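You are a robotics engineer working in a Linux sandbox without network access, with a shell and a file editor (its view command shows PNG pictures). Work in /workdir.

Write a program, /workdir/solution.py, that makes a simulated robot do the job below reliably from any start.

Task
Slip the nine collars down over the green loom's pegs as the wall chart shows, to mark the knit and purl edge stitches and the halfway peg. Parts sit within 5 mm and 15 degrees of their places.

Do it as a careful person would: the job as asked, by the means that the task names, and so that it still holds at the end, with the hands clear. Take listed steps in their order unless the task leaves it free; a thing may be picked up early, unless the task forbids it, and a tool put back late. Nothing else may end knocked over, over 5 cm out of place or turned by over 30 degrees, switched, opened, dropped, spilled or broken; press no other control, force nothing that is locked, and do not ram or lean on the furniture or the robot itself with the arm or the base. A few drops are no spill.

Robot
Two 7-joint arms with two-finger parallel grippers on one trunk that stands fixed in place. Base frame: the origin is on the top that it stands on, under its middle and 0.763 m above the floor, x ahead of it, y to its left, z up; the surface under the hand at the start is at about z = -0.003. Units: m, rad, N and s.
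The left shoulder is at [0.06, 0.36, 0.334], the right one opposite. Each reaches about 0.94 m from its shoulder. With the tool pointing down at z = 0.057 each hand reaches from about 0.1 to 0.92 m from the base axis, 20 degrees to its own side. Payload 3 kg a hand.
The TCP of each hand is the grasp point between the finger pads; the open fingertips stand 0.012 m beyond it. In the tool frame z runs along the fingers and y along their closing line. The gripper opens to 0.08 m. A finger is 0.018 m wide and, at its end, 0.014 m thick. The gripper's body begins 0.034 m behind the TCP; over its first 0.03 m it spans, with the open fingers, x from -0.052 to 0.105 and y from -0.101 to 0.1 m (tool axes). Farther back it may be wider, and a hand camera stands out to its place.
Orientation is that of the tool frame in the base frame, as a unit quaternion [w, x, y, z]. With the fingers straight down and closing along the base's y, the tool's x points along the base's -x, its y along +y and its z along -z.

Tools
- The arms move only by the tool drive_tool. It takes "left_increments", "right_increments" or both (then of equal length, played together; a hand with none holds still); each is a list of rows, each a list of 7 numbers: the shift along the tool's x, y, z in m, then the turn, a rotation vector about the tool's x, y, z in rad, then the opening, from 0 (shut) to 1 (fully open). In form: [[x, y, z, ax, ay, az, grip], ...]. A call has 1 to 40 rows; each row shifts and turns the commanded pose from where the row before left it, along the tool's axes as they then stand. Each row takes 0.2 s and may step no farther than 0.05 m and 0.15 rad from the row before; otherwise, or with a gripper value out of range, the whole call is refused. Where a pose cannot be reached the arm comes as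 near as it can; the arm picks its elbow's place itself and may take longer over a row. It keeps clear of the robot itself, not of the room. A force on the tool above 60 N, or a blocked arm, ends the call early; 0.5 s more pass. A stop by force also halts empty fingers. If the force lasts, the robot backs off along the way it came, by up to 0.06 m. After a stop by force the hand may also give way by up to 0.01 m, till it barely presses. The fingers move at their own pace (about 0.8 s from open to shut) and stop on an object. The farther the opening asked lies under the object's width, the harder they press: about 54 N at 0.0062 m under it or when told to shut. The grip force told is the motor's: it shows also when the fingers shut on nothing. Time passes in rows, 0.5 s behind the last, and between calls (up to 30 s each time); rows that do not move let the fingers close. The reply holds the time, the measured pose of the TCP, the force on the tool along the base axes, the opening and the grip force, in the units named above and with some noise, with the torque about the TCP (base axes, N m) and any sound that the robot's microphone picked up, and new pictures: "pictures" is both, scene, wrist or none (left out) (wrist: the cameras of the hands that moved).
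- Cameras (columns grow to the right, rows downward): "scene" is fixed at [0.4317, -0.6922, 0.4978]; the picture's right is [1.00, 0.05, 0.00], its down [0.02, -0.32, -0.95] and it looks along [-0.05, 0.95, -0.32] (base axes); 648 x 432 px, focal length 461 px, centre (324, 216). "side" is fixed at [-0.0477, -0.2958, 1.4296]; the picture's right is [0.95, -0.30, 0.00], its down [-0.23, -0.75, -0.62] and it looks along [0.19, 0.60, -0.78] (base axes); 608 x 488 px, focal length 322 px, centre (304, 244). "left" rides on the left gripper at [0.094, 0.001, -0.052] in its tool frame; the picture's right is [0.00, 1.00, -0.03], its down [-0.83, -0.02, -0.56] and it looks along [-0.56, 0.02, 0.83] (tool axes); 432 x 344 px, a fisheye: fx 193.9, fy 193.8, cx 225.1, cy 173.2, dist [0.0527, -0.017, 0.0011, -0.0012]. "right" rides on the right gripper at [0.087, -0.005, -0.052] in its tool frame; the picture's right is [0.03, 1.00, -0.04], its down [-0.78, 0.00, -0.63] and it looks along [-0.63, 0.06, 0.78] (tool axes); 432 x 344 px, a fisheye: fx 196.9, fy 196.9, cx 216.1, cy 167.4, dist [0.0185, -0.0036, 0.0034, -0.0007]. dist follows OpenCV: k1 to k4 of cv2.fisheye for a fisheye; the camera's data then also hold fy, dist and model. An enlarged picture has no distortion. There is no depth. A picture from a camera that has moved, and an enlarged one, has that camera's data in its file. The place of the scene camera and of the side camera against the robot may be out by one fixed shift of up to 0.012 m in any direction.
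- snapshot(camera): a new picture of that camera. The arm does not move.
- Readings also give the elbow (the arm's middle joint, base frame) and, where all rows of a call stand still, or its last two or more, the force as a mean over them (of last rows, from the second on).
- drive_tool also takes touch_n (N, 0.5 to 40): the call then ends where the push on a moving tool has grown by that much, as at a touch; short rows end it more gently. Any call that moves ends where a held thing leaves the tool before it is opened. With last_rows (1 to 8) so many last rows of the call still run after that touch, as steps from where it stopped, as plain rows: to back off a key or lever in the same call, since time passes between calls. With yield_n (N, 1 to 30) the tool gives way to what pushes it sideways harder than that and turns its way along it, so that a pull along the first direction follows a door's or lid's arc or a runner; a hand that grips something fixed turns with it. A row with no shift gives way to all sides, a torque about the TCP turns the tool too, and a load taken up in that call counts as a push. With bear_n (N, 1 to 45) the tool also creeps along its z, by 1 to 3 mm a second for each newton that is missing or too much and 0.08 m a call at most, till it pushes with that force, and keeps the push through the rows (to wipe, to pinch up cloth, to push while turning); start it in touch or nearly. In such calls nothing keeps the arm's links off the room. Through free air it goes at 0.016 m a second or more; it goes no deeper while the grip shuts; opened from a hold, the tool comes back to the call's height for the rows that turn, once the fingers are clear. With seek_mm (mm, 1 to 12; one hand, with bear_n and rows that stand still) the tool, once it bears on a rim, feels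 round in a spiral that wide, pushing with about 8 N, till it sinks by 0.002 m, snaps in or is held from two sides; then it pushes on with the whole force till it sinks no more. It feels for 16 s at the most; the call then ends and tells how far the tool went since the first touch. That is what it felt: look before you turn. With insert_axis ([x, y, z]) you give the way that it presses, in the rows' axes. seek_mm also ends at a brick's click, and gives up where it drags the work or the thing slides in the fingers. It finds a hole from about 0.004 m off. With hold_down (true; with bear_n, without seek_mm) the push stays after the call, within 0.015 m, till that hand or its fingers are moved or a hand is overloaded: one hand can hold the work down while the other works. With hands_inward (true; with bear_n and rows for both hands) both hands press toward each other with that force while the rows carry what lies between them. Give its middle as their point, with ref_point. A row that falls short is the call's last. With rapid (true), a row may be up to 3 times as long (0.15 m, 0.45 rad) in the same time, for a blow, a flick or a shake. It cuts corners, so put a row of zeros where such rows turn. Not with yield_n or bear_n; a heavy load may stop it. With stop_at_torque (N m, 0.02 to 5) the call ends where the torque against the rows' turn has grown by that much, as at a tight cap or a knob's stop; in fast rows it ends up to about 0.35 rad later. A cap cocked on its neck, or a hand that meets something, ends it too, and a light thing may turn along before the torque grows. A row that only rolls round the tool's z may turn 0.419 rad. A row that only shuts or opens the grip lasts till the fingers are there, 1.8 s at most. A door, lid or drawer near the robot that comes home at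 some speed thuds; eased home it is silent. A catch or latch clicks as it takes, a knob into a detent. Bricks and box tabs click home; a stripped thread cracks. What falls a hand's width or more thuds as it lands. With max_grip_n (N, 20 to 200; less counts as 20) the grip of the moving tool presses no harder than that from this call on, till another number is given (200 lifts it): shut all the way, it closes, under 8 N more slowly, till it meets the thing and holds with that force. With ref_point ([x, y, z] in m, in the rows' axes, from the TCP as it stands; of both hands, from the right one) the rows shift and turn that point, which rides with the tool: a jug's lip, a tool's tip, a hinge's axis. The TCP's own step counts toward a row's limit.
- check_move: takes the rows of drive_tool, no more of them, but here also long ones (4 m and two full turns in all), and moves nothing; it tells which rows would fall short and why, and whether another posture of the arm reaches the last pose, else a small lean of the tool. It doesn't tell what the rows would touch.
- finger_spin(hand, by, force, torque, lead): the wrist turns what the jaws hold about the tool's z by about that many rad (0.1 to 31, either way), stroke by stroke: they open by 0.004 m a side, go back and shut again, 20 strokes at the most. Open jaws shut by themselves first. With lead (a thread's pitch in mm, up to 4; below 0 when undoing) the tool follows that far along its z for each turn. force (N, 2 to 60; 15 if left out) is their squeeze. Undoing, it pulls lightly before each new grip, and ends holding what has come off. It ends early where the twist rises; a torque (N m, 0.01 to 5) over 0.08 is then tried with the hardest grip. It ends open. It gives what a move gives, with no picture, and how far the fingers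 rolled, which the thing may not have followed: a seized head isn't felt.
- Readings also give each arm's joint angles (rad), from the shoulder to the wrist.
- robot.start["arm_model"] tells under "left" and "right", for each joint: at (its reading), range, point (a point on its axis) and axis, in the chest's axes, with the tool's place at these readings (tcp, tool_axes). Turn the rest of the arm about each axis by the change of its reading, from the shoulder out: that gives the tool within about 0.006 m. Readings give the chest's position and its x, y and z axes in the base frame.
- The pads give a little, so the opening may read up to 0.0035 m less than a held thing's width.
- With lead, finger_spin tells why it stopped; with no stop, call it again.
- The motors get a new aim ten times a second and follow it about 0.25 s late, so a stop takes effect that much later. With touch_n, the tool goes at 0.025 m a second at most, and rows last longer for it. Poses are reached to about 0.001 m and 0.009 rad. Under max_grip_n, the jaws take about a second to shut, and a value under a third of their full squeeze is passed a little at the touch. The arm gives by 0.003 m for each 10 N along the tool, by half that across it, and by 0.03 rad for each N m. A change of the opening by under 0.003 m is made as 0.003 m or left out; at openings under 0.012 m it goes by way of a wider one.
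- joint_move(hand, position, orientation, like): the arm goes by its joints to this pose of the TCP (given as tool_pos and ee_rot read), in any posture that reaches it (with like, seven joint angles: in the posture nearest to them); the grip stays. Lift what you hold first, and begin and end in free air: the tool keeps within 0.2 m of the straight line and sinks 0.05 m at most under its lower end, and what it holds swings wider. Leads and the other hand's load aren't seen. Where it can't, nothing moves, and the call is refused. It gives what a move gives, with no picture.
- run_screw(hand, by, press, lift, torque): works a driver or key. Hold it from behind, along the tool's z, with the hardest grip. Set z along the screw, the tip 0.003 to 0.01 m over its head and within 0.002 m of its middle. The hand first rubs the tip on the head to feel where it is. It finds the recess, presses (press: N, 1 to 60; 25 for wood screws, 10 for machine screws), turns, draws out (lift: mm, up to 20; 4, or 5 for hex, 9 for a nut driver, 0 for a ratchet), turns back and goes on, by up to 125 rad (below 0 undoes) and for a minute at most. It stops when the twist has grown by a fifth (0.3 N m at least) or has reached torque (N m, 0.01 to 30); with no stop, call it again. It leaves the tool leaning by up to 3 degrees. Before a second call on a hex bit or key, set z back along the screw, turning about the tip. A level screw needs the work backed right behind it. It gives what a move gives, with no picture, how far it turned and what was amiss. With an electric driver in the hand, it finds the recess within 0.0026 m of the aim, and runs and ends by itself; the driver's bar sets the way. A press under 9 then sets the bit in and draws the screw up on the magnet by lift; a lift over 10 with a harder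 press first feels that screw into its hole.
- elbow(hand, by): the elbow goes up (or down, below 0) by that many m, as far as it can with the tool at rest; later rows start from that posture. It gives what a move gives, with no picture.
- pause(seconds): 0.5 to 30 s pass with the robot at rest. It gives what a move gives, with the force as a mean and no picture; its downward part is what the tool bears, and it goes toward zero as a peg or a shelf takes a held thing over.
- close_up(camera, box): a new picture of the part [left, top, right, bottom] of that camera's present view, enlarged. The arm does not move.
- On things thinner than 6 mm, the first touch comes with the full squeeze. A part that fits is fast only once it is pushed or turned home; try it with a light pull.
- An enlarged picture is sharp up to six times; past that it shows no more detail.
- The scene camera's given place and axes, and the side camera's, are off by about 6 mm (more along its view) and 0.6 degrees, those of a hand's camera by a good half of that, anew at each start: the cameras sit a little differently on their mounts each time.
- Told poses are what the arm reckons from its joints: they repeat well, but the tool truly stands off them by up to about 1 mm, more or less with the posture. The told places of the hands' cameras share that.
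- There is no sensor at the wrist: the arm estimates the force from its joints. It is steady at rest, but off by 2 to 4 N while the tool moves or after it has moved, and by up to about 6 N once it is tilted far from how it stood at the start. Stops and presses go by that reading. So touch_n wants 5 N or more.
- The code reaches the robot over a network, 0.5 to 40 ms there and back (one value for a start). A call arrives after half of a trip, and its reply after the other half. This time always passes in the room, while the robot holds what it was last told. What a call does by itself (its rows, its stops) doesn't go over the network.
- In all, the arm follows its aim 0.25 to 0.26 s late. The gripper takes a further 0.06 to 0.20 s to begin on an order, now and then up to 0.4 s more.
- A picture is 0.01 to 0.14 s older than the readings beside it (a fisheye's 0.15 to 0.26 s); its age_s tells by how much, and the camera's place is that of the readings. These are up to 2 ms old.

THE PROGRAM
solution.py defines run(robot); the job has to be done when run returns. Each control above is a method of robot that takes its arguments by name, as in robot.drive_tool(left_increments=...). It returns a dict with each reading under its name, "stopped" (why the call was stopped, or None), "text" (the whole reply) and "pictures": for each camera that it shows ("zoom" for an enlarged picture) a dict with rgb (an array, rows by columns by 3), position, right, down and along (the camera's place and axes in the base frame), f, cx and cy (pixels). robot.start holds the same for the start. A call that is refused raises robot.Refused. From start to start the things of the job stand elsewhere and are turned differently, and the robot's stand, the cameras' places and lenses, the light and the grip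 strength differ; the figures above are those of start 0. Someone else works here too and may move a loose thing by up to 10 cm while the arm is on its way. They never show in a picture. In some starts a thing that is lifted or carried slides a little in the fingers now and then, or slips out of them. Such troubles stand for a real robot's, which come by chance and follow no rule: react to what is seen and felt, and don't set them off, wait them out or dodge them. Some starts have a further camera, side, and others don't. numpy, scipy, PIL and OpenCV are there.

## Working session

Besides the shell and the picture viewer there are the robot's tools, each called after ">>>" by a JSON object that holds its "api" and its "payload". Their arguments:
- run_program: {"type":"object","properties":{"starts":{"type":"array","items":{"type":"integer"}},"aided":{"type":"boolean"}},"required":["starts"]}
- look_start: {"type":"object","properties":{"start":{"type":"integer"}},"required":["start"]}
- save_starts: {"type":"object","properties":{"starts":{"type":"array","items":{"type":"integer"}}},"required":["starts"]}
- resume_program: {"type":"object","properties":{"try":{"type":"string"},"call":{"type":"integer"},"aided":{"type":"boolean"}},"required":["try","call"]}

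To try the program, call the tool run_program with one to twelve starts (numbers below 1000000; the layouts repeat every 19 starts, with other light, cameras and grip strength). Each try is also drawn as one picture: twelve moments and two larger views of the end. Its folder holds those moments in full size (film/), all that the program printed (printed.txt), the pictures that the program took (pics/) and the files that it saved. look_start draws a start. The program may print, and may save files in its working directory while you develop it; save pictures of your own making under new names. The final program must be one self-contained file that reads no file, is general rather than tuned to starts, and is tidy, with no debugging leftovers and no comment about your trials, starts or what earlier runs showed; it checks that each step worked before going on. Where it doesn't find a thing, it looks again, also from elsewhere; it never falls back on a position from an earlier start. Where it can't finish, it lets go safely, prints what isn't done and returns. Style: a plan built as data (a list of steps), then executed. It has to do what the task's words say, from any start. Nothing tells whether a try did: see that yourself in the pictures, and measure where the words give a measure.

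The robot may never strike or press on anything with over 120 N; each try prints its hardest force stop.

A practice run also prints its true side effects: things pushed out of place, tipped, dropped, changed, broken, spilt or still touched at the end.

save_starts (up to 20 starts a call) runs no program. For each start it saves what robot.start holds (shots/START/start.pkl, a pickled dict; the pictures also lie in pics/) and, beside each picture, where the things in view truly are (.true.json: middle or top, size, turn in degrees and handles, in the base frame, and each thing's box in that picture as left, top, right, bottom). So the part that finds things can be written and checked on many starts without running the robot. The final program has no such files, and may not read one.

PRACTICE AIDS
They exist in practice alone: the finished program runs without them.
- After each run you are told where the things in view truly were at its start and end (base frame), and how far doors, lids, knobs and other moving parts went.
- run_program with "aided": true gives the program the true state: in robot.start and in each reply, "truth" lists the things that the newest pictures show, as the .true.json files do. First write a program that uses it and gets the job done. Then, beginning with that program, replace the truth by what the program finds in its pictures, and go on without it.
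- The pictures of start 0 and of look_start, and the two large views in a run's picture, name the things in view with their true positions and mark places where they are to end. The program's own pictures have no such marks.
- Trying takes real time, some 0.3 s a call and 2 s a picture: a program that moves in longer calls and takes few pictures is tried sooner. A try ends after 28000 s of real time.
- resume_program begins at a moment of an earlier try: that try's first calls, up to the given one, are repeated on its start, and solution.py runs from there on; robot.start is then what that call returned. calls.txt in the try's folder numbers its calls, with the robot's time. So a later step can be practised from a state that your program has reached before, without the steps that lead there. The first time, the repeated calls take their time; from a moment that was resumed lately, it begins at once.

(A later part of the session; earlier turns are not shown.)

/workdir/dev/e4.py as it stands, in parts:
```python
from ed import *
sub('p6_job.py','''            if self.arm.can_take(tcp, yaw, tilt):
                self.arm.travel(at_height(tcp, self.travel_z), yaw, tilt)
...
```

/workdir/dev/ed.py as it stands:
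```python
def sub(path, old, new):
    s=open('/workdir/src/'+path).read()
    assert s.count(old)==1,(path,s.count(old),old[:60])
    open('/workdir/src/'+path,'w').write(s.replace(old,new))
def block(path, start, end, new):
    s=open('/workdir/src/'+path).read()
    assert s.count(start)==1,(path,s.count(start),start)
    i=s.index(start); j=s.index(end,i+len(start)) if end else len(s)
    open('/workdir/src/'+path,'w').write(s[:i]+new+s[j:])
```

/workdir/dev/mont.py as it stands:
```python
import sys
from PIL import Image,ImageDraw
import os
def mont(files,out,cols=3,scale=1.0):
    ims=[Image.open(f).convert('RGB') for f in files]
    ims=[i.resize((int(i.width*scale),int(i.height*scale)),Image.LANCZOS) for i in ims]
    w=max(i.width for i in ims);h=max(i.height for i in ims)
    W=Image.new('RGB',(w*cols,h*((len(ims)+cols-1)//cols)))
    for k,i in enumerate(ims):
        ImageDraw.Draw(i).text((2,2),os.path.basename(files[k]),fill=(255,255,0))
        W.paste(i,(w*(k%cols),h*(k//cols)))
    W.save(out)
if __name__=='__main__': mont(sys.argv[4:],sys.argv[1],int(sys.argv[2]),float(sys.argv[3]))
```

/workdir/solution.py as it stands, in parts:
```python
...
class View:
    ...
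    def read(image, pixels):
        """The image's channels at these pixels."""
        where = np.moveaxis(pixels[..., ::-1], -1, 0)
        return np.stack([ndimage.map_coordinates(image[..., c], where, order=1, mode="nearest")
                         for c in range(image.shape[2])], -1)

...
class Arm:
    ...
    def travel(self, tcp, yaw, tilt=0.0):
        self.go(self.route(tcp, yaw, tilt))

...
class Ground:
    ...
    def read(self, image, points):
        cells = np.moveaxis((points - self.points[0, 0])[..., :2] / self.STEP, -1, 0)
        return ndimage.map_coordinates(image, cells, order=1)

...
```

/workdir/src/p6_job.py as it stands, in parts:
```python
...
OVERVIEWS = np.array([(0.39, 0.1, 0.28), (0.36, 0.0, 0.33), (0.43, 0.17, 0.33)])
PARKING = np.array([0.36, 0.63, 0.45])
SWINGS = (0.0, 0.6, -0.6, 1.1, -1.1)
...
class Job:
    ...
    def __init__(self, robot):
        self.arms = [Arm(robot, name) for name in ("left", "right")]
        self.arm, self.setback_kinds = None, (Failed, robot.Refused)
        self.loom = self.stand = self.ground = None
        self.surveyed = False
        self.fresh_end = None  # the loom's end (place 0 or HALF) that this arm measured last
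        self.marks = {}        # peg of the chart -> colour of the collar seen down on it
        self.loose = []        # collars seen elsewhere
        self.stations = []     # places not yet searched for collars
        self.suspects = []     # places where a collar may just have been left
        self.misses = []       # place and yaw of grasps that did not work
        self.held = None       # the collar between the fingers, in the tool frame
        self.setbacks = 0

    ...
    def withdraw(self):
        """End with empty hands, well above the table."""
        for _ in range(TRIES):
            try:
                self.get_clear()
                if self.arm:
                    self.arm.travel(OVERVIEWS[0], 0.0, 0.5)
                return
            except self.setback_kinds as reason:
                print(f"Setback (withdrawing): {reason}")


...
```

View /workdir/v/a.png

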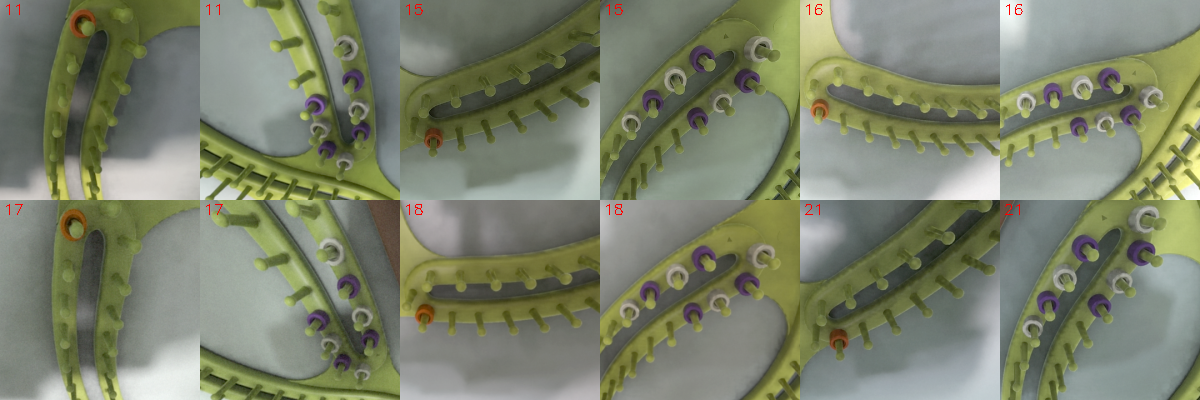

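View /workdir/runs/030_start18/film.png

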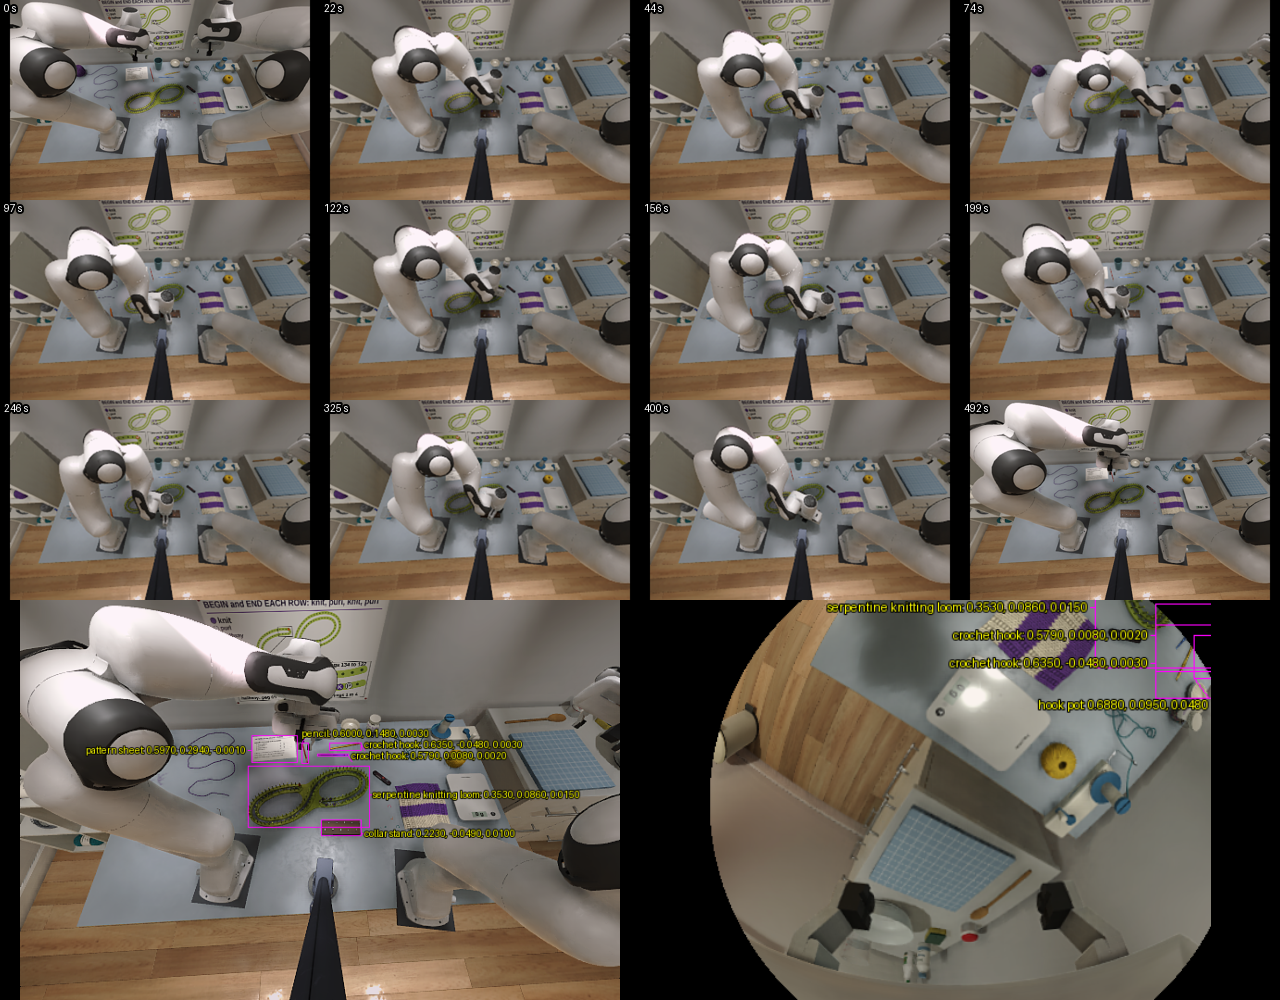

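```bash
cd /workdir && ls v | head -50; ls runs | head -20; ls runs/001*/pics | head
```

```text
a.png
b.png
c.png
sc0.png
sc1.png
002_start1
003_start0
004_start0
005_start0
006_start0
007_start8
007_start9
008_start1
008_start10
008_start12
008_start13
008_start14
008_start2
008_start3
008_start4
008_start5
008_start6
009_start2
010_start2
011_start2ls: cannot access 'runs/001*/pics': No such file or directory
```

```bash
cd /workdir && ls runs/002_start1/pics runs/003_start0/pics | head -40; python3 dev/mont.py v/a.png 5 0.35 runs/002_start1/pics/*zoom*.png
```

```text
runs/002_start1/pics:
000_left.json
000_left.png
000_right.json
000_right.png
000_scene.json
000_scene.png
000_side.json
000_side.png

runs/003_start0/pics:
000_left.json
000_left.png
000_right.json
000_right.png
000_scene.json
000_scene.png
000_side.json
000_side.png
003_left.json
003_left.png
004_zoom.json
004_zoom.png
007_left.json
007_left.png
008_zoom.json
008_zoom.png
009_zoom.json
009_zoom.png
010_zoom.json
010_zoom.png
012_left.json
012_left.png
013_zoom.json
013_zoom.png
014_zoom.json
014_zoom.png
015_zoom.json
015_zoom.pngTraceback (most recent call last):
  File "/workdir/dev/mont.py", line 13, in <module>
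    if __name__=='__main__': mont(sys.argv[4:],sys.argv[1],int(sys.argv[2]),float(sys.argv[3]))
                             ~~~~^^^^^^^^^^^^^^^^^^^^^^^^^^^^^^^^^^^^^^^^^^^^^^^^^^^^^^^^^^^^^^
  File "/workdir/dev/mont.py", line 5, in mont
    ims=[Image.open(f).convert('RGB') for f in files]
         ~~~~~~~~~~^^^
    fp = builtins.open(filename, "rb")
FileNotFoundError: [Errno 2] No such file or directory: 'runs/002_start1/pics/*zoom*.png'
```

View /workdir/v/a.png

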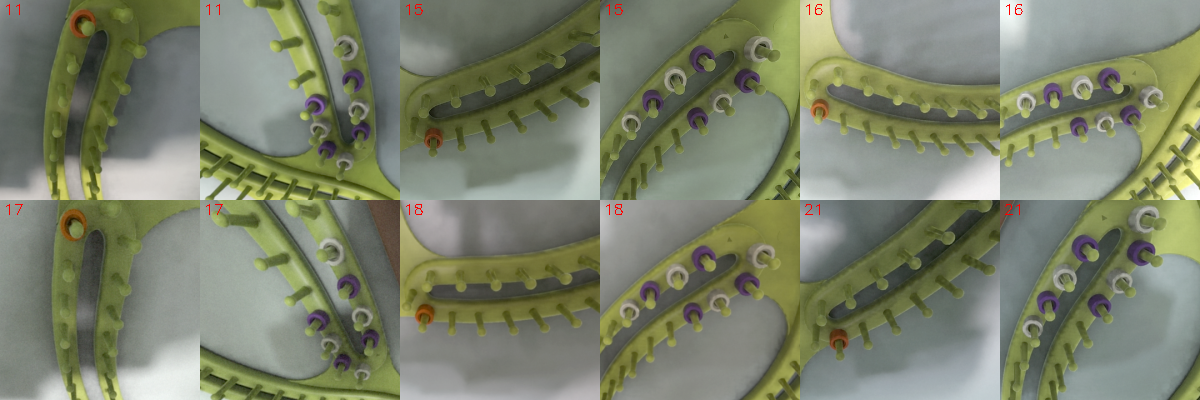

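```bash
cd /workdir && python3 dev/mont.py v/a.png 2 1.0 runs/003_start0/pics/{004,008,009,010}_zoom.png
```

```text
(no output)
```

View /workdir/v/a.png

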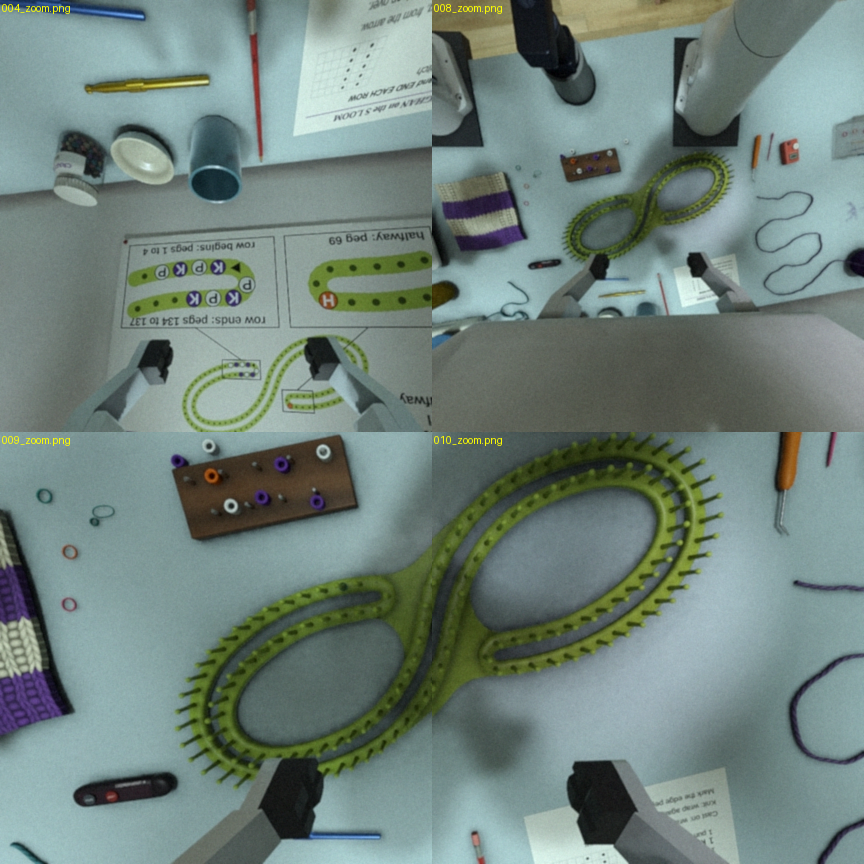

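```bash
cd /workdir && python3 - <<'E'
import sys; sys.path.insert(0,'dev')
from ed import *
sub('p6_job.py','''        self.arm, self.setback_kinds = None, (Failed, robot.Refused)
        self.loom = self.stand = self.ground = None''','''        self.setback_kinds = Failed, robot.Refused, ValueError, cv2.error
        self.arm = self.loom = self.stand = self.ground = None''')
sub('p6_job.py','self.arm.travel(OVERVIEWS[0], 0.0, 0.5)','self.arm.travel(RESTING, 0.0, 0.5)')
sub('p6_job.py','PARKING = np.array([0.36, 0.63, 0.45])','PARKING, RESTING = np.array([(0.36, 0.63, 0.45), (0.44, 0.12, 0.2)])')
E
cat src/p*.py dev/wrap.py > solution.py; python3 -c "import ast;ast.parse(open('solution.py').read())"
```

```text
(no output)
```

>>> {"api": "run_program", "payload": {"starts": [22,23,24,25,27,29,31,32,33,38,39,45]}}

```text
start 22: the program did not end by itself; ended at 348 s after 332 calls; force stops 0; side effects: the hand isn't clear of collar; picture: runs/031_start22/film.png
truly, at the start (base frame, m): serpentine knitting loom middle [0.376, 0.052, 0.014], turned -87.0 degrees; spot key middle [0.482, -0.253, 0.01], slid to -0.0 (shut 0.0, open 0.001); lamp key middle [0.499, -0.239, 0.01], slid to -0.0 (shut 0.0, open 0.001); bead jar lid middle [0.716, -0.247, 0.086], turned -111.0 degrees; lamp remote middle [0.502, -0.235, 0.003], turned -141.0 degrees; leftover yarn middle [0.645, -0.415, 0.016]; bead jar middle [0.716, -0.247, 0.044], turned -111.0 degrees; ring stitch marker middle [0.305, -0.301, -0.002], turned 10.0 degrees; knitted swatch middle [0.327, -0.425, 0.002], its own corners [[0.219, -0.334, 0.002], [0.229, -0.52, 0.003], [0.426, -0.511, 0.002], [0.417, -0.325, 0.002]], 100% lying open; pattern sheet middle [0.644, 0.22,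 -0.003], its own corners [[0.559, 0.317, -0.003], [0.582, 0.108, -0.003], [0.729, 0.124, -0.003], [0.706, 0.333, -0.003]], 100% lying open; crochet hook middle [0.637, -0.116, 0.001], turned -83.0 degrees; pencil middle [0.642, 0.059, 0.001], turned -6.0 degrees; hook pot middle [0.697, -0.017, 0.043], turned -90.0 degrees; winder spindle middle [0.689, -0.574, 0.077], turned to 0.0 degrees (shut 0.0, open 360.0); ring stitch marker middle [0.267, -0.297, -0.002], turned -68.0 degrees; notions dish middle [0.747, -0.139, 0.013], turned -87.0 degrees
truly, at the end (base frame, m): serpentine knitting loom middle [0.375, 0.051, 0.014], turned -87.0 degrees; purl peg collar middle [0.188, -0.109, 0.001], turned -178.0 degrees; purl peg collar middle [0.354, -0.018, 0.011], turned -38.0 degrees; knit peg collar middle [0.327, -0.016, 0.011], turned -86.0 degrees; collar stand middle [0.232, -0.075, 0.008], turned -92.0 degrees; oval stitch marker middle [0.231, -0.249, -0.002], turned -91.0 degrees; ring stitch marker middle [0.211, -0.302, -0.002], turned -54.0 degrees; lamp remote middle [0.502, -0.235, 0.003], turned -141.0 degrees; knitted swatch middle [0.327, -0.425, 0.002], its own corners [[0.219, -0.334, 0.002], [0.229, -0.52, 0.003], [0.426, -0.511, 0.002], [0.417, -0.325, 0.002]], 100% lying open; crochet hook middle [0.574, -0.05, 0.0], turned -107.0 degrees; yarn scale middle [0.361, -0.657, 0.006], turned -97.0 degrees; yarn scale tare button middle [0.269, -0.701, 0.016], slid to -0.0 (shut 0.0, open 0.002); crochet hook middle [0.637, -0.116, 0.001], turned -83.0 degrees
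truly, parts that move: spot key slides from 0 (shut) to 1 (open) mm: -0 at the start, -0 to -0 on the way, -0 at the end; lamp key slides from 0 (shut) to 1 (open) mm: -0 at the start, -0 to -0 on the way, -0 at the end; winder spindle turns from 0 (shut) to 360 (open) degrees: 0 at the start, 0 to 0 on the way, 0 at the end; yarn scale tare button slides from 0 (shut) to 2 (open) mm: -0 at the start, -0 to -0 on the way, -0 at the end

start 23: the program ran to its end; ended at 469 s after 420 calls; force stops 0; side effects: none; picture: runs/031_start23/film.png
truly, at the start (base frame, m): serpentine knitting loom middle [0.313, 0.097, 0.013], turned -88.0 degrees; bead jar lid middle [0.673, -0.17, 0.084], turned -92.0 degrees; pattern sheet middle [0.599, 0.279, -0.005], its own corners [[0.514, 0.375, -0.005], [0.537, 0.166, -0.005], [0.684, 0.182, -0.005], [0.661, 0.391, -0.005]], 100% lying open; bead jar middle [0.673, -0.17, 0.041], turned -92.0 degrees; notions dish middle [0.682, -0.068, 0.011], turned -88.0 degrees; pencil middle [0.622, 0.132, -0.001], turned -1.0 degrees; hook pot middle [0.678, 0.042, 0.042], turned -88.0 degrees; crochet hook middle [0.596, -0.053, -0.001], turned -78.0 degrees; lamp key middle [0.511, -0.208, 0.007], slid to -0.0 (shut 0.0, open 0.001); lamp remote middle [0.514, -0.204, 0.001], turned -137.0 degrees; spot key middle [0.495, -0.223, 0.007], slid to -0.0 (shut 0.0, open 0.001); crochet hook middle [0.541, -0.01, -0.002], turned -83.0 degrees; leftover yarn middle [0.576, -0.348, 0.013]; loom hook middle [0.22, 0.444, 0.0], turned 29.0 degrees; yarn needle middle [0.189, 0.5, -0.003], turned -14.0 degrees; row counter middle [0.254, 0.605, 0.003], turned -129.0 degrees
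truly, at the end (base frame, m): serpentine knitting loom middle [0.313, 0.098, 0.013], turned -88.0 degrees; knit peg collar middle [0.262, -0.011, 0.01], turned 157.0 degrees; purl peg collar middle [0.289, 0.022, 0.01], turned 5.0 degrees; knit peg collar middle [0.26, 0.025, 0.01], turned 168.0 degrees; purl peg collar middle [0.264, -0.03, 0.01], turned -86.0 degrees; knit peg collar middle [0.289, 0.004, 0.01], turned -7.0 degrees; purl peg collar middle [0.26, 0.006, 0.012], turned 122.0 degrees; knit peg collar middle [0.289, 0.041, 0.01], turned -42.0 degrees; purl peg collar middle [0.276, 0.053, 0.01], turned -9.0 degrees; halfway peg collar middle [0.366, 0.151, 0.01], turned 78.0 degrees; crochet hook middle [0.541, -0.01, -0.002], turned -83.0 degrees; pencil middle [0.622, 0.132, -0.001], turned -1.0 degrees; coil stitch marker middle [0.26, 0.007, 0.007], turned -89.0 degrees; hook pot middle [0.678, 0.042, 0.042], turned -88.0 degrees; crochet hook middle [0.596, -0.053, -0.001], turned -78.0 degrees; pattern sheet middle [0.599, 0.279, -0.005], its own corners [[0.514, 0.375, -0.005], [0.537, 0.166, -0.005], [0.684, 0.182, -0.005], [0.661, 0.391, -0.005]], 100% lying open
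truly, parts that move: lamp key slides from 0 (shut) to 1 (open) mm: -0 at the start, -0 to -0 on the way, -0 at the end; spot key slides from 0 (shut) to 1 (open) mm: -0 at the start, -0 to -0 on the way, -0 at the end; yarn scale tare button slides from 0 (shut) to 2 (open) mm: -0 at the start, -0 to -0 on the way, -0 at the end
All nine collars are down on their pegs.

start 24: the program did not end by itself; ended at 330 s after 327 calls; force stops 0; side effects: none; picture: runs/031_start24/film.png
truly, at the start (base frame, m): serpentine knitting loom middle [0.35, 0.056, 0.016], turned -89.0 degrees; knit peg collar middle [0.228, -0.074, 0.015], turned 58.0 degrees; purl peg collar middle [0.211, -0.049, 0.015], turned -34.0 degrees; knit peg collar middle [0.245, -0.057, 0.015], turned -64.0 degrees; purl peg collar middle [0.269, -0.109, 0.015], turned 21.0 degrees; knit peg collar middle [0.186, 0.022, 0.003], turned -50.0 degrees; purl peg collar middle [0.211, -0.016, 0.015], turned -32.0 degrees; knit peg collar middle [0.242, -0.014, 0.015], turned -34.0 degrees; purl peg collar middle [0.226, -0.142, 0.015], turned 115.0 degrees; halfway peg collar middle [0.26, -0.086, 0.015], turned 73.0 degrees; pattern sheet middle [0.63, 0.23, 0.0], its own corners [[0.547, 0.328, 0.0], [0.566, 0.119, 0.0], [0.714, 0.133, 0.0], [0.694, 0.342, 0.0]], 100% lying open; bead jar lid middle [0.673, -0.23, 0.089], turned -133.0 degrees; spot key middle [0.499, -0.231, 0.012], slid to -0.0 (shut 0.0, open 0.001); lamp key middle [0.518, -0.22, 0.012], slid to -0.0 (shut 0.0, open 0.001); lamp remote middle [0.522, -0.216, 0.006], turned -148.0 degrees; pencil middle [0.633, 0.071, 0.004], turned -2.0 degrees
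truly, at the end (base frame, m): serpentine knitting loom middle [0.348, 0.055, 0.016], turned -89.0 degrees; knit peg collar middle [0.3, -0.045, 0.014], turned -29.0 degrees; purl peg collar middle [0.301, -0.061, 0.014], turned 54.0 degrees; purl peg collar middle [0.226, -0.142, 0.015], turned 115.0 degrees; halfway peg collar middle [0.26, -0.086, 0.015], turned 73.0 degrees; ring stitch marker middle [0.284, -0.279, 0.0], turned 22.0 degrees; coil stitch marker middle [0.224, -0.236, 0.001], turned -84.0 degrees; oval stitch marker middle [0.211, -0.233, 0.0], turned -92.0 degrees; ring stitch marker middle [0.241, -0.28, 0.0], turned -51.0 degrees; collar stand middle [0.233, -0.075, 0.01], turned -76.0 degrees; ring stitch marker middle [0.21, -0.285, 0.0], turned -147.0 degrees; spot key middle [0.499, -0.231, 0.012], slid to -0.0 (shut 0.0, open 0.001); lamp key middle [0.518, -0.22, 0.012], slid to -0.0 (shut 0.0, open 0.001); lamp remote middle [0.522, -0.216, 0.006], turned -148.0 degrees; knitted swatch middle [0.305, -0.411, 0.004], its own corners [[0.199, -0.319, 0.004], [0.206, -0.505, 0.005], [0.403, -0.498, 0.004], [0.396, -0.312, 0.004]], 100% lying open; crochet hook middle [0.557, -0.053, 0.003], turned -87.0 degrees
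truly, parts that move: spot key slides from 0 (shut) to 1 (open) mm: -0 at the start, -0 to -0 on the way, -0 at the end; lamp key slides from 0 (shut) to 1 (open) mm: -0 at the start, -0 to -0 on the way, -0 at the end
Setback (purl collar on peg 137): the fingers met something beside the collar

start 25: the program ran to its end; ended at 417 s after 374 calls; force stops 0; side effects: none; picture: runs/031_start25/film.png
truly, at the start (base frame, m): serpentine knitting loom middle [0.328, 0.224, 0.013], turned -86.0 degrees; knit peg collar middle [0.158, 0.095, 0.012], turned -155.0 degrees; purl peg collar middle [0.122, 0.122, 0.001], turned -5.0 degrees; knit peg collar middle [0.143, -0.004, 0.001], turned -178.0 degrees; purl peg collar middle [0.191, 0.143, 0.012], turned -95.0 degrees; knit peg collar middle [0.163, 0.066, 0.012], turned 40.0 degrees; purl peg collar middle [0.168, 0.037, 0.012], turned 136.0 degrees; knit peg collar middle [0.199, 0.045, 0.012], turned -75.0 degrees; purl peg collar middle [0.144, 0.164, 0.012], turned 84.0 degrees; halfway peg collar middle [0.19, 0.085, 0.012], turned -129.0 degrees; bead jar lid middle [0.655, -0.05, 0.086], turned -53.0 degrees; bead jar middle [0.655, -0.05, 0.044], turned -53.0 degrees; spot key middle [0.478, -0.065, 0.01], slid to -0.0 (shut 0.0, open 0.001); lamp remote middle [0.501, -0.05, 0.003], turned -149.0 degrees; crochet hook middle [0.571, 0.092, 0.001], turned -90.0 degrees; crochet hook middle [0.5, 0.109, 0.0], turned -88.0 degrees
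truly, at the end (base frame, m): serpentine knitting loom middle [0.328, 0.224, 0.013], turned -86.0 degrees; knit peg collar middle [0.286, 0.125, 0.011], turned -125.0 degrees; purl peg collar middle [0.288, 0.108, 0.011], turned 102.0 degrees; knit peg collar middle [0.309, 0.14, 0.011], turned -110.0 degrees; purl peg collar middle [0.296, 0.183, 0.011], turned 82.0 degrees; knit peg collar middle [0.282, 0.157, 0.011], turned 94.0 degrees; purl peg collar middle [0.283, 0.142, 0.013], turned 162.0 degrees; knit peg collar middle [0.308, 0.172, 0.011], turned -80.0 degrees; purl peg collar middle [0.309, 0.156, 0.011], turned 99.0 degrees; halfway peg collar middle [0.373, 0.273, 0.011], turned -150.0 degrees; crochet hook middle [0.5, 0.109, 0.0], turned -88.0 degrees; crochet hook middle [0.571, 0.092, 0.001], turned -90.0 degrees; lamp key middle [0.497, -0.053, 0.01], slid to -0.0 (shut 0.0, open 0.001); lamp remote middle [0.501, -0.05, 0.003], turned -149.0 degrees; spot key middle [0.478, -0.065, 0.01], slid to -0.0 (shut 0.0, open 0.001); pencil middle [0.561, 0.27, 0.001], turned -9.0 degrees
truly, parts that move: spot key slides from 0 (shut) to 1 (open) mm: -0 at the start, -0 to -0 on the way, -0 at the end; lamp key slides from 0 (shut) to 1 (open) mm: -0 at the start, -0 to -0 on the way, -0 at the end
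All nine collars are down on their pegs.

start 27: the program did not end by itself; ended at 416 s after 379 calls; force stops 0; side effects: none; picture: runs/031_start27/film.png
truly, at the start (base frame, m): serpentine knitting loom middle [0.38, 0.098, 0.007], turned -91.0 degrees; bead jar lid middle [0.653, -0.223, 0.079], turned -95.0 degrees; pattern sheet middle [0.637, 0.236, -0.01], its own corners [[0.558, 0.337, -0.01], [0.569, 0.128, -0.009], [0.717, 0.135, -0.01], [0.706, 0.345, -0.01]], 100% lying open; lamp key middle [0.48, -0.231, 0.003], slid to -0.0 (shut 0.0, open 0.001); lamp remote middle [0.483, -0.227, -0.004], turned -142.0 degrees; spot key middle [0.463, -0.244, 0.003], slid to -0.0 (shut 0.0, open 0.001); bead jar middle [0.653, -0.223, 0.037], turned -95.0 degrees; crochet hook middle [0.545, -0.05, -0.007], turned -86.0 degrees; crochet hook middle [0.609, -0.054, -0.006], turned -87.0 degrees; pencil middle [0.652, 0.07, -0.006], turned 17.0 degrees; leftover yarn middle [0.602, -0.368, 0.009]; notions dish middle [0.71, -0.108, 0.007], turned -84.0 degrees; hook pot middle [0.674, 0.001, 0.038], turned -77.0 degrees; ring stitch marker middle [0.282, -0.267, -0.009], turned 28.0 degrees; coil stitch marker middle [0.326, 0.016, 0.002], turned -91.0 degrees; ring stitch marker middle [0.243, -0.242, -0.009], turned -73.0 degrees
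truly, at the end (base frame, m): serpentine knitting loom middle [0.381, 0.098, 0.007], turned -91.0 degrees; knit peg collar middle [0.327, 0.032, 0.005], turned 110.0 degrees; purl peg collar middle [0.354, 0.029, 0.005], turned -63.0 degrees; knit peg collar middle [0.327, -0.002, 0.005], turned 139.0 degrees; purl peg collar middle [0.328, -0.019, 0.005], turned 145.0 degrees; knit peg collar middle [0.355, 0.046, 0.005], turned 26.0 degrees; purl peg collar middle [0.344, 0.058, 0.005], turned 53.0 degrees; knit peg collar middle [0.354, 0.011, 0.005], turned -70.0 degrees; purl peg collar middle [0.327, 0.016, 0.007], turned -92.0 degrees; crochet hook middle [0.545, -0.05, -0.007], turned -86.0 degrees; pencil middle [0.652, 0.07, -0.006], turned 17.0 degrees; pattern sheet middle [0.637, 0.236, -0.01], its own corners [[0.558, 0.337, -0.01], [0.569, 0.128, -0.009], [0.717, 0.135, -0.01], [0.706, 0.345, -0.01]], 100% lying open; crochet hook middle [0.609, -0.054, -0.006], turned -87.0 degrees; hook pot middle [0.674, 0.001, 0.038], turned -77.0 degrees; collar stand middle [0.207, -0.037, 0.001], turned -89.0 degrees; loom hook middle [0.271, 0.421, -0.004], turned 41.0 degrees
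truly, parts that move: lamp key slides from 0 (shut) to 1 (open) mm: -0 at the start, -0 to -0 on the way, -0 at the end; spot key slides from 0 (shut) to 1 (open) mm: -0 at the start, -0 to -0 on the way, -0 at the end; count key slides from 0 (shut) to 1 (open) mm: -0 at the start, -0 to -0 on the way, -0 at the end

start 29: the program ran to its end; ended at 391 s after 372 calls; force stops 0; side effects: none; picture: runs/031_start29/film.png
truly, at the start (base frame, m): serpentine knitting loom middle [0.364, 0.027, 0.014], turned -79.0 degrees; knit peg collar middle [0.247, -0.023, 0.013], turned 172.0 degrees; purl peg collar middle [0.247, -0.058, 0.013], turned 85.0 degrees; knit peg collar middle [0.275, -0.054, 0.013], turned 94.0 degrees; purl peg collar middle [0.217, -0.175, 0.0], turned 119.0 degrees; knit peg collar middle [0.253, -0.138, 0.013], turned 146.0 degrees; purl peg collar middle [0.279, -0.123, 0.013], turned 5.0 degrees; knit peg collar middle [0.254, -0.089, 0.013], turned -27.0 degrees; purl peg collar middle [0.262, -0.168, 0.013], turned -39.0 degrees; halfway peg collar middle [0.284, -0.153, 0.013], turned 8.0 degrees; knitted swatch middle [0.402, -0.44, 0.0], its own corners [[0.282, -0.368, 0.0], [0.322, -0.55, 0.001], [0.515, -0.509, 0.0], [0.475, -0.326, 0.0]], 100% lying open; yarn cake middle [0.649, -0.591, 0.025], turned 157.0 degrees; hook pot middle [0.727, 0.073, 0.047], turned -116.0 degrees; ring stitch marker middle [0.357, -0.317, -0.004], turned -35.0 degrees; yarn scale middle [0.411, -0.655, 0.004], turned -87.0 degrees; leftover yarn middle [0.685, -0.372, 0.014]
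truly, at the end (base frame, m): serpentine knitting loom middle [0.364, 0.023, 0.014], turned -79.0 degrees; knit peg collar middle [0.32, -0.059, 0.012], turned 109.0 degrees; purl peg collar middle [0.333, -0.115, 0.012], turned 23.0 degrees; knit peg collar middle [0.354, -0.076, 0.012], turned 98.0 degrees; purl peg collar middle [0.323, -0.077, 0.014], turned 61.0 degrees; knit peg collar middle [0.348, -0.039, 0.011], turned 145.0 degrees; purl peg collar middle [0.351, -0.058, 0.011], turned 19.0 degrees; knit peg collar middle [0.329, -0.096, 0.012], turned 12.0 degrees; purl peg collar middle [0.334, -0.028, 0.011], turned -38.0 degrees; halfway peg collar middle [0.409, 0.085, 0.011], turned -50.0 degrees; crochet hook middle [0.555, -0.005, -0.002], turned -61.0 degrees; pencil middle [0.616, 0.105, -0.001], turned 21.0 degrees; pattern sheet middle [0.61, 0.249, -0.004], its own corners [[0.511, 0.33, -0.004], [0.567, 0.128, -0.004], [0.71, 0.167, -0.004], [0.653, 0.37, -0.004]], 100% lying open; hook pot middle [0.727, 0.073, 0.047], turned -116.0 degrees; collar stand middle [0.258, -0.094, 0.008], turned -84.0 degrees; crochet hook middle [0.66, -0.095, 0.0], turned -101.0 degrees
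truly, parts that move: yarn scale tare button slides from 0 (shut) to 2 (open) mm: -0 at the start, -0 to -0 on the way, -0 at the end
All nine collars are down on their pegs.

start 31: the program ran to its end; ended at 417 s after 393 calls; force stops 0; side effects: none; picture: runs/031_start31/film.png
truly, at the start (base frame, m): serpentine knitting loom middle [0.351, 0.044, 0.016], turned -93.0 degrees; knit peg collar middle [0.248, -0.12, 0.015], turned 42.0 degrees; purl peg collar middle [0.246, -0.036, 0.015], turned -135.0 degrees; bead jar lid middle [0.692, -0.275, 0.088], turned -54.0 degrees; bead jar middle [0.692, -0.275, 0.046], turned -54.0 degrees; crochet hook middle [0.568, -0.106, 0.002], turned -97.0 degrees; crochet hook middle [0.603, -0.096, 0.003], turned -97.0 degrees; pattern sheet middle [0.651, 0.2, -0.001], its own corners [[0.575, 0.303, -0.001], [0.579, 0.093, -0.001], [0.727, 0.097, -0.001], [0.723, 0.307, -0.001]], 100% lying open; hook pot middle [0.684, -0.027, 0.047], turned -95.0 degrees; notions dish middle [0.725, -0.158, 0.015], turned -139.0 degrees; lamp key middle [0.446, -0.307, 0.012], slid to -0.0 (shut 0.0, open 0.001); lamp remote middle [0.446, -0.302, 0.005], turned -96.0 degrees; spot key middle [0.444, -0.329, 0.012], slid to -0.0 (shut 0.0, open 0.001); leftover yarn middle [0.622, -0.433, 0.018]; pencil middle [0.661, 0.048, 0.003], turned -3.0 degrees; ring stitch marker middle [0.284, -0.267, 0.0], turned -89.0 degrees
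truly, at the end (base frame, m): serpentine knitting loom middle [0.35, 0.045, 0.016], turned -93.0 degrees; knit peg collar middle [0.293, -0.02, 0.014], turned 49.0 degrees; purl peg collar middle [0.321, -0.025, 0.014], turned -21.0 degrees; knit peg collar middle [0.319, -0.041, 0.014], turned 89.0 degrees; purl peg collar middle [0.294, -0.072, 0.014], turned -135.0 degrees; knit peg collar middle [0.293, -0.054, 0.014], turned -133.0 degrees; purl peg collar middle [0.312, 0.006, 0.014], turned 154.0 degrees; knit peg collar middle [0.322, -0.007, 0.014], turned -74.0 degrees; purl peg collar middle [0.292, -0.036, 0.016], turned 166.0 degrees; halfway peg collar middle [0.405, 0.091, 0.014], turned -71.0 degrees; coil stitch marker middle [0.293, -0.036, 0.011], turned -96.0 degrees; pencil middle [0.661, 0.048, 0.003], turned -3.0 degrees; pattern sheet middle [0.651, 0.2, -0.001], its own corners [[0.575, 0.303, -0.001], [0.579, 0.093, -0.001], [0.727, 0.097, -0.001], [0.723, 0.307, -0.001]], 100% lying open; crochet hook middle [0.568, -0.106, 0.002], turned -97.0 degrees; hook pot middle [0.684, -0.027, 0.047], turned -95.0 degrees; crochet hook middle [0.603, -0.096, 0.003], turned -97.0 degrees
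truly, parts that move: lamp key slides from 0 (shut) to 1 (open) mm: -0 at the start, -0 to -0 on the way, -0 at the end; spot key slides from 0 (shut) to 1 (open) mm: -0 at the start, -0 to -0 on the way, -0 at the end
All nine collars are down on their pegs.

start 32: the program did not end by itself; ended at 269 s after 264 calls; force stops 0; side effects: collar is still touched; picture: runs/031_start32/film.png
truly, at the start (base frame, m): serpentine knitting loom middle [0.394, 0.033, 0.012], turned -97.0 degrees; knit peg collar middle [0.236, 0.013, 0.01], turned 81.0 degrees; purl peg collar middle [0.276, -0.025, 0.01], turned -48.0 degrees; knit peg collar middle [0.241, -0.037, 0.01], turned -169.0 degrees; purl peg collar middle [0.261, -0.052, 0.01], turned 55.0 degrees; knit peg collar middle [0.254, -0.116, 0.01], turned -80.0 degrees; purl peg collar middle [0.214, -0.056, 0.01], turned -176.0 degrees; knit peg collar middle [0.22, -0.138, 0.01], turned 34.0 degrees; purl peg collar middle [0.229, -0.086, 0.01], turned -23.0 degrees; halfway peg collar middle [0.258, -0.084, 0.01], turned 157.0 degrees; pattern sheet middle [0.707, 0.165, -0.006], its own corners [[0.639, 0.274, -0.006], [0.627, 0.064, -0.006], [0.774, 0.055, -0.006], [0.787, 0.265, -0.006]], 100% lying open; spot key middle [0.475, -0.294, 0.007], slid to -0.0 (shut 0.0, open 0.001); lamp remote middle [0.495, -0.276, 0.0], turned -139.0 degrees; bead jar lid middle [0.683, -0.318, 0.083], turned -137.0 degrees; pencil middle [0.688, 0.012, -0.002], turned -1.0 degrees; bead jar middle [0.683, -0.318, 0.041], turned -137.0 degrees
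truly, at the end (base frame, m): serpentine knitting loom middle [0.395, 0.033, 0.012], turned -97.0 degrees; knit peg collar middle [0.329, -0.062, 0.009], turned 88.0 degrees; purl peg collar middle [0.328, -0.08, 0.009], turned -86.0 degrees; knit peg collar middle [0.363, -0.017, 0.016], turned 144.0 degrees; purl peg collar middle [0.331, -0.044, 0.011], turned 53.0 degrees; knit peg collar middle [0.334, -0.027, 0.009], turned -87.0 degrees; purl peg collar middle [0.361, -0.035, 0.009], turned 127.0 degrees; knit peg collar middle [0.357, -0.052, 0.009], turned 43.0 degrees; purl peg collar middle [0.229, -0.086, 0.01], turned -23.0 degrees; coil stitch marker middle [0.33, -0.044, 0.006], turned -97.0 degrees; collar stand middle [0.244, -0.066, 0.006], turned -97.0 degrees; crochet hook middle [0.59, -0.114, -0.003], turned -101.0 degrees; oval stitch marker middle [0.221, -0.23, -0.005], turned -100.0 degrees; lamp remote middle [0.495, -0.276, 0.0], turned -139.0 degrees; ring stitch marker middle [0.244, -0.284, -0.005], turned -126.0 degrees; crochet hook middle [0.637, -0.149, -0.002], turned -101.0 degrees
truly, parts that move: spot key slides from 0 (shut) to 1 (open) mm: -0 at the start, -0 to -0 on the way, -0 at the end

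start 33: the program ran to its end; ended at 444 s after 398 calls; force stops 0; side effects: none; picture: runs/031_start33/film.png
truly, at the start (base frame, m): serpentine knitting loom middle [0.434, 0.25, 0.015], turned -103.0 degrees; knit peg collar middle [0.231, 0.163, 0.002], turned 83.0 degrees; purl peg collar middle [0.297, 0.121, 0.013], turned -53.0 degrees; knit peg collar middle [0.31, 0.177, 0.013], turned -31.0 degrees; purl peg collar middle [0.321, 0.219, 0.013], turned 22.0 degrees; knit peg collar middle [0.269, 0.125, 0.013], turned -136.0 degrees; purl peg collar middle [0.23, 0.087, 0.002], turned 8.0 degrees; knit peg collar middle [0.282, 0.219, 0.013], turned 171.0 degrees; purl peg collar middle [0.249, 0.233, 0.002], turned 128.0 degrees; halfway peg collar middle [0.276, 0.19, 0.013], turned -180.0 degrees; crochet hook middle [0.617, 0.079, 0.002], turned -99.0 degrees; loom hook middle [0.441, 0.601, 0.004], turned -18.0 degrees; bead jar lid middle [0.695, -0.136, 0.088], turned -105.0 degrees; crochet hook middle [0.656, 0.066, 0.003], turned -107.0 degrees; hook pot middle [0.75, 0.115, 0.048], turned -97.0 degrees; lamp remote middle [0.522, -0.095, 0.005], turned -167.0 degrees
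truly, at the end (base frame, m): serpentine knitting loom middle [0.433, 0.249, 0.015], turned -104.0 degrees; knit peg collar middle [0.363, 0.168, 0.013], turned 173.0 degrees; purl peg collar middle [0.36, 0.151, 0.013], turned -74.0 degrees; knit peg collar middle [0.398, 0.206, 0.012], turned 33.0 degrees; purl peg collar middle [0.391, 0.219, 0.012], turned 42.0 degrees; knit peg collar middle [0.39, 0.175, 0.013], turned -147.0 degrees; purl peg collar middle [0.366, 0.185, 0.014], turned 8.0 degrees; knit peg collar middle [0.37, 0.2, 0.013], turned -152.0 degrees; purl peg collar middle [0.394, 0.19, 0.013], turned -142.0 degrees; halfway peg collar middle [0.491, 0.282, 0.012], turned 149.0 degrees; collar stand middle [0.291, 0.187, 0.009], turned -100.0 degrees; crochet hook middle [0.617, 0.079, 0.002], turned -99.0 degrees; spot key middle [0.496, -0.102, 0.011], slid to -0.0 (shut 0.0, open 0.001); crochet hook middle [0.656, 0.066, 0.003], turned -107.0 degrees; lamp key middle [0.517, -0.097, 0.011], slid to -0.0 (shut 0.0, open 0.001); lamp remote middle [0.522, -0.095, 0.005], turned -167.0 degrees
truly, parts that move: spot key slides from 0 (shut) to 1 (open) mm: -0 at the start, -0 to -0 on the way, -0 at the end; winder crank turns from 0 (shut) to 360 (open) degrees: 0 at the start, 0 to 0 on the way, 0 at the end; lamp key slides from 0 (shut) to 1 (open) mm: -0 at the start, -0 to -0 on the way, -0 at the end
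All nine collars are down on their pegs.

start 38: the program did not end by itself; ended at 274 s after 241 calls; force stops 0; side effects: collar is still touched; picture: runs/031_start38/film.png
truly, at the start (base frame, m): serpentine knitting loom middle [0.339, 0.183, 0.013], turned -81.0 degrees; bead jar lid middle [0.702, -0.048, 0.086], turned -54.0 degrees; crochet hook middle [0.563, 0.048, -0.001], turned -92.0 degrees; bead jar middle [0.702, -0.048, 0.043], turned -54.0 degrees; crochet hook middle [0.617, 0.095, 0.001], turned -86.0 degrees; notions dish middle [0.706, 0.051, 0.013], turned -81.0 degrees; hook pot middle [0.688, 0.174, 0.041], turned -93.0 degrees; pattern sheet middle [0.583, 0.387, -0.003], its own corners [[0.488, 0.473, -0.003], [0.535, 0.268, -0.003], [0.679, 0.301, -0.003], [0.632, 0.505, -0.003]], 100% lying open; lamp key middle [0.503, -0.142, 0.009], slid to -0.0 (shut 0.0, open 0.001); lamp remote middle [0.502, -0.137, 0.003], turned -83.0 degrees; pencil middle [0.636, 0.236, 0.001], turned 12.0 degrees; spot key middle [0.506, -0.164, 0.009], slid to -0.0 (shut 0.0, open 0.001); loom hook middle [0.197, 0.507, 0.002], turned -2.0 degrees; row counter middle [0.177, 0.603, 0.004], turned -75.0 degrees; yarn needle middle [0.158, 0.55, -0.001], turned -5.0 degrees; coil stitch marker middle [0.301, 0.095, 0.008], turned -81.0 degrees
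truly, at the end (base frame, m): serpentine knitting loom middle [0.34, 0.183, 0.013], turned -81.0 degrees; knit peg collar middle [0.329, 0.095, 0.011], turned -156.0 degrees; purl peg collar middle [0.302, 0.095, 0.013], turned 58.0 degrees; knit peg collar middle [0.3, 0.111, 0.011], turned -11.0 degrees; purl peg collar middle [0.31, 0.062, 0.011], turned 151.0 degrees; knit peg collar middle [0.306, 0.079, 0.011], turned 92.0 degrees; purl peg collar middle [0.228, 0.002, 0.012], turned -58.0 degrees; purl peg collar middle [0.326, 0.111, 0.015], turned 104.0 degrees; coil stitch marker middle [0.302, 0.095, 0.008], turned -81.0 degrees; collar stand middle [0.21, 0.029, 0.007], turned -79.0 degrees; crochet hook middle [0.563, 0.048, -0.001], turned -92.0 degrees; crochet hook middle [0.617, 0.095, 0.001], turned -86.0 degrees; lamp remote middle [0.502, -0.137, 0.003], turned -83.0 degrees; pencil middle [0.636, 0.236, 0.001], turned 12.0 degrees; hook pot middle [0.688, 0.174, 0.041], turned -93.0 degrees; pattern sheet middle [0.583, 0.387, -0.003], its own corners [[0.488, 0.473, -0.003], [0.535, 0.268, -0.003], [0.679, 0.301, -0.003], [0.632, 0.505, -0.003]], 100% lying open
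truly, parts that move: lamp key slides from 0 (shut) to 1 (open) mm: -0 at the start, -0 to -0 on the way, -0 at the end; spot key slides from 0 (shut) to 1 (open) mm: -0 at the start, -0 to -0 on the way, -0 at the end; count key slides from 0 (shut) to 1 (open) mm: -0 at the start, -0 to -0 on the way, -0 at the end

start 39: the program did not end by itself; ended at 239 s after 235 calls; force stops 0; side effects: collar is still touched; picture: runs/031_start39/film.png
truly, at the start (base frame, m): serpentine knitting loom middle [0.416, 0.113, 0.012], turned -93.0 degrees; knit peg collar middle [0.209, -0.023, -0.001], turned 101.0 degrees; purl peg collar middle [0.247, -0.02, 0.011], turned 148.0 degrees; knit peg collar middle [0.255, 0.007, 0.011], turned 19.0 degrees; purl peg collar middle [0.285, -0.005, 0.011], turned 156.0 degrees; knit peg collar middle [0.225, 0.066, -0.001], turned -135.0 degrees; purl peg collar middle [0.278, -0.04, 0.011], turned -92.0 degrees; knit peg collar middle [0.269, -0.061, 0.011], turned -24.0 degrees; purl peg collar middle [0.216, -0.109, -0.001], turned 148.0 degrees; halfway peg collar middle [0.269, 0.054, 0.011], turned -154.0 degrees; bead jar lid middle [0.735, -0.178, 0.084], turned -100.0 degrees; spot key middle [0.546, -0.231, 0.008], slid to -0.0 (shut 0.0, open 0.001); lamp key middle [0.558, -0.213, 0.008], slid to -0.0 (shut 0.0, open 0.001); leftover yarn middle [0.63, -0.353, 0.013]; pattern sheet middle [0.672, 0.271, -0.005], its own corners [[0.589, 0.369, -0.005], [0.608, 0.16, -0.005], [0.755, 0.173, -0.005], [0.737, 0.382, -0.005]], 100% lying open; lamp remote middle [0.56, -0.208, 0.001], turned -122.0 degrees
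truly, at the end (base frame, m): serpentine knitting loom middle [0.415, 0.113, 0.012], turned -93.0 degrees; purl peg collar middle [0.386, 0.044, 0.044], turned 148.0 degrees; collar stand middle [0.263, -0.017, 0.006], turned -83.0 degrees; crochet hook middle [0.584, 0.027, -0.002], turned -88.0 degrees; crochet hook middle [0.638, 0.034, -0.001], turned -71.0 degrees; oval stitch marker middle [0.256, -0.187, -0.004], turned -91.0 degrees; coil stitch marker middle [0.254, -0.202, -0.004], turned -65.0 degrees; lamp remote middle [0.56, -0.208, 0.001], turned -122.0 degrees; pencil middle [0.703, 0.117, -0.001], turned -17.0 degrees; ring stitch marker middle [0.251, -0.252, -0.004], turned -89.0 degrees; hook pot middle [0.736, 0.038, 0.04], turned -96.0 degrees; pattern sheet middle [0.672, 0.271, -0.005], its own corners [[0.589, 0.369, -0.005], [0.608, 0.16, -0.005], [0.755, 0.173, -0.005], [0.737, 0.382, -0.005]], 100% lying open; notions dish middle [0.761, -0.077, 0.011], turned -89.0 degrees; bead jar middle [0.735, -0.178, 0.042], turned -100.0 degrees; bead jar lid middle [0.735, -0.178, 0.084], turned -100.0 degrees; knitted swatch middle [0.342, -0.367, 0.0], its own corners [[0.237, -0.275, 0.0], [0.243, -0.461, 0.001], [0.44, -0.456, 0.0], [0.434, -0.269, 0.0]], 100% lying open
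truly, parts that move: spot key slides from 0 (shut) to 1 (open) mm: -0 at the start, -0 to -0 on the way, -0 at the end; lamp key slides from 0 (shut) to 1 (open) mm: -0 at the start, -0 to -0 on the way, -0 at the end

start 45: the program ran to its end; ended at 529 s after 483 calls; force stops 0; side effects: none; picture: runs/031_start45/film.png
truly, at the start (base frame, m): serpentine knitting loom middle [0.352, 0.186, 0.013], turned -87.0 degrees; knit peg collar middle [0.227, 0.13, 0.012], turned -97.0 degrees; purl peg collar middle [0.26, 0.031, 0.012], turned 153.0 degrees; knit peg collar middle [0.242, 0.016, 0.012], turned -95.0 degrees; purl peg collar middle [0.181, 0.125, 0.001], turned 98.0 degrees; knit peg collar middle [0.228, 0.043, 0.012], turned -179.0 degrees; purl peg collar middle [0.182, 0.151, 0.001], turned 32.0 degrees; knit peg collar middle [0.265, 0.091, 0.012], turned 155.0 degrees; purl peg collar middle [0.227, 0.097, 0.012], turned -146.0 degrees; halfway peg collar middle [0.236, 0.071, 0.012], turned -100.0 degrees; bead jar lid middle [0.7, -0.075, 0.086], turned -95.0 degrees; bead jar middle [0.7, -0.075, 0.043], turned -95.0 degrees; crochet hook middle [0.583, 0.057, 0.0], turned -86.0 degrees; crochet hook middle [0.617, 0.074, 0.001], turned -91.0 degrees; notions dish middle [0.704, 0.028, 0.013], turned -118.0 degrees; hook pot middle [0.712, 0.159, 0.046], turned -78.0 degrees
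truly, at the end (base frame, m): serpentine knitting loom middle [0.349, 0.184, 0.013], turned -87.0 degrees; knit peg collar middle [0.328, 0.132, 0.011], turned -129.0 degrees; purl peg collar middle [0.303, 0.1, 0.013], turned -88.0 degrees; knit peg collar middle [0.304, 0.083, 0.011], turned 9.0 degrees; purl peg collar middle [0.306, 0.066, 0.011], turned 162.0 degrees; knit peg collar middle [0.302, 0.117, 0.011], turned -129.0 degrees; purl peg collar middle [0.316, 0.143, 0.011], turned 28.0 degrees; knit peg collar middle [0.329, 0.097, 0.011], turned -84.0 degrees; purl peg collar middle [0.329, 0.115, 0.011], turned -170.0 degrees; halfway peg collar middle [0.397, 0.233, 0.011], turned -25.0 degrees; crochet hook middle [0.583, 0.057, 0.0], turned -86.0 degrees; crochet hook middle [0.617, 0.074, 0.001], turned -91.0 degrees; collar stand middle [0.24, 0.075, 0.008], turned -84.0 degrees; pencil middle [0.65, 0.247, 0.001], turned 0.0 degrees; lamp remote middle [0.489, -0.127, 0.003], turned -96.0 degrees; hook pot middle [0.712, 0.159, 0.046], turned -78.0 degrees
truly, parts that move: lamp key slides from 0 (shut) to 1 (open) mm: -0 at the start, -0 to -0 on the way, -0 at the end; spot key slides from 0 (shut) to 1 (open) mm: -0 at the start, -0 to -0 on the way, -0 at the end; reset key slides from 0 (shut) to 1 (open) mm: -0 at the start, -0 to -0 on the way, -0 at the end
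Setback (purl collar on peg 2): the collar does not go over peg 2
All nine collars are down on their pegs.
```

```bash
cd /workdir && python3 dev/brief.py runs/031* | grep -E "==|F\]|HANGS|DOWN|!|loom[3-9]|mer-[1-9]"
```

```text
Traceback (most recent call last):
  File "/workdir/dev/brief.py", line 3, in <module>
    L=log(run); print('\n==',run,end='')
  File "/workdir/dev/lib.py", line 24, in log
    _C.clear(); return unpack(pickle.load(open(run+'/log.pkl','rb')))
                                          ~~~~^^^^^^^^^^^^^^^^^^^^^
FileNotFoundError: [Errno 2] No such file or directory: 'runs/031_start22/log.pkl'
```

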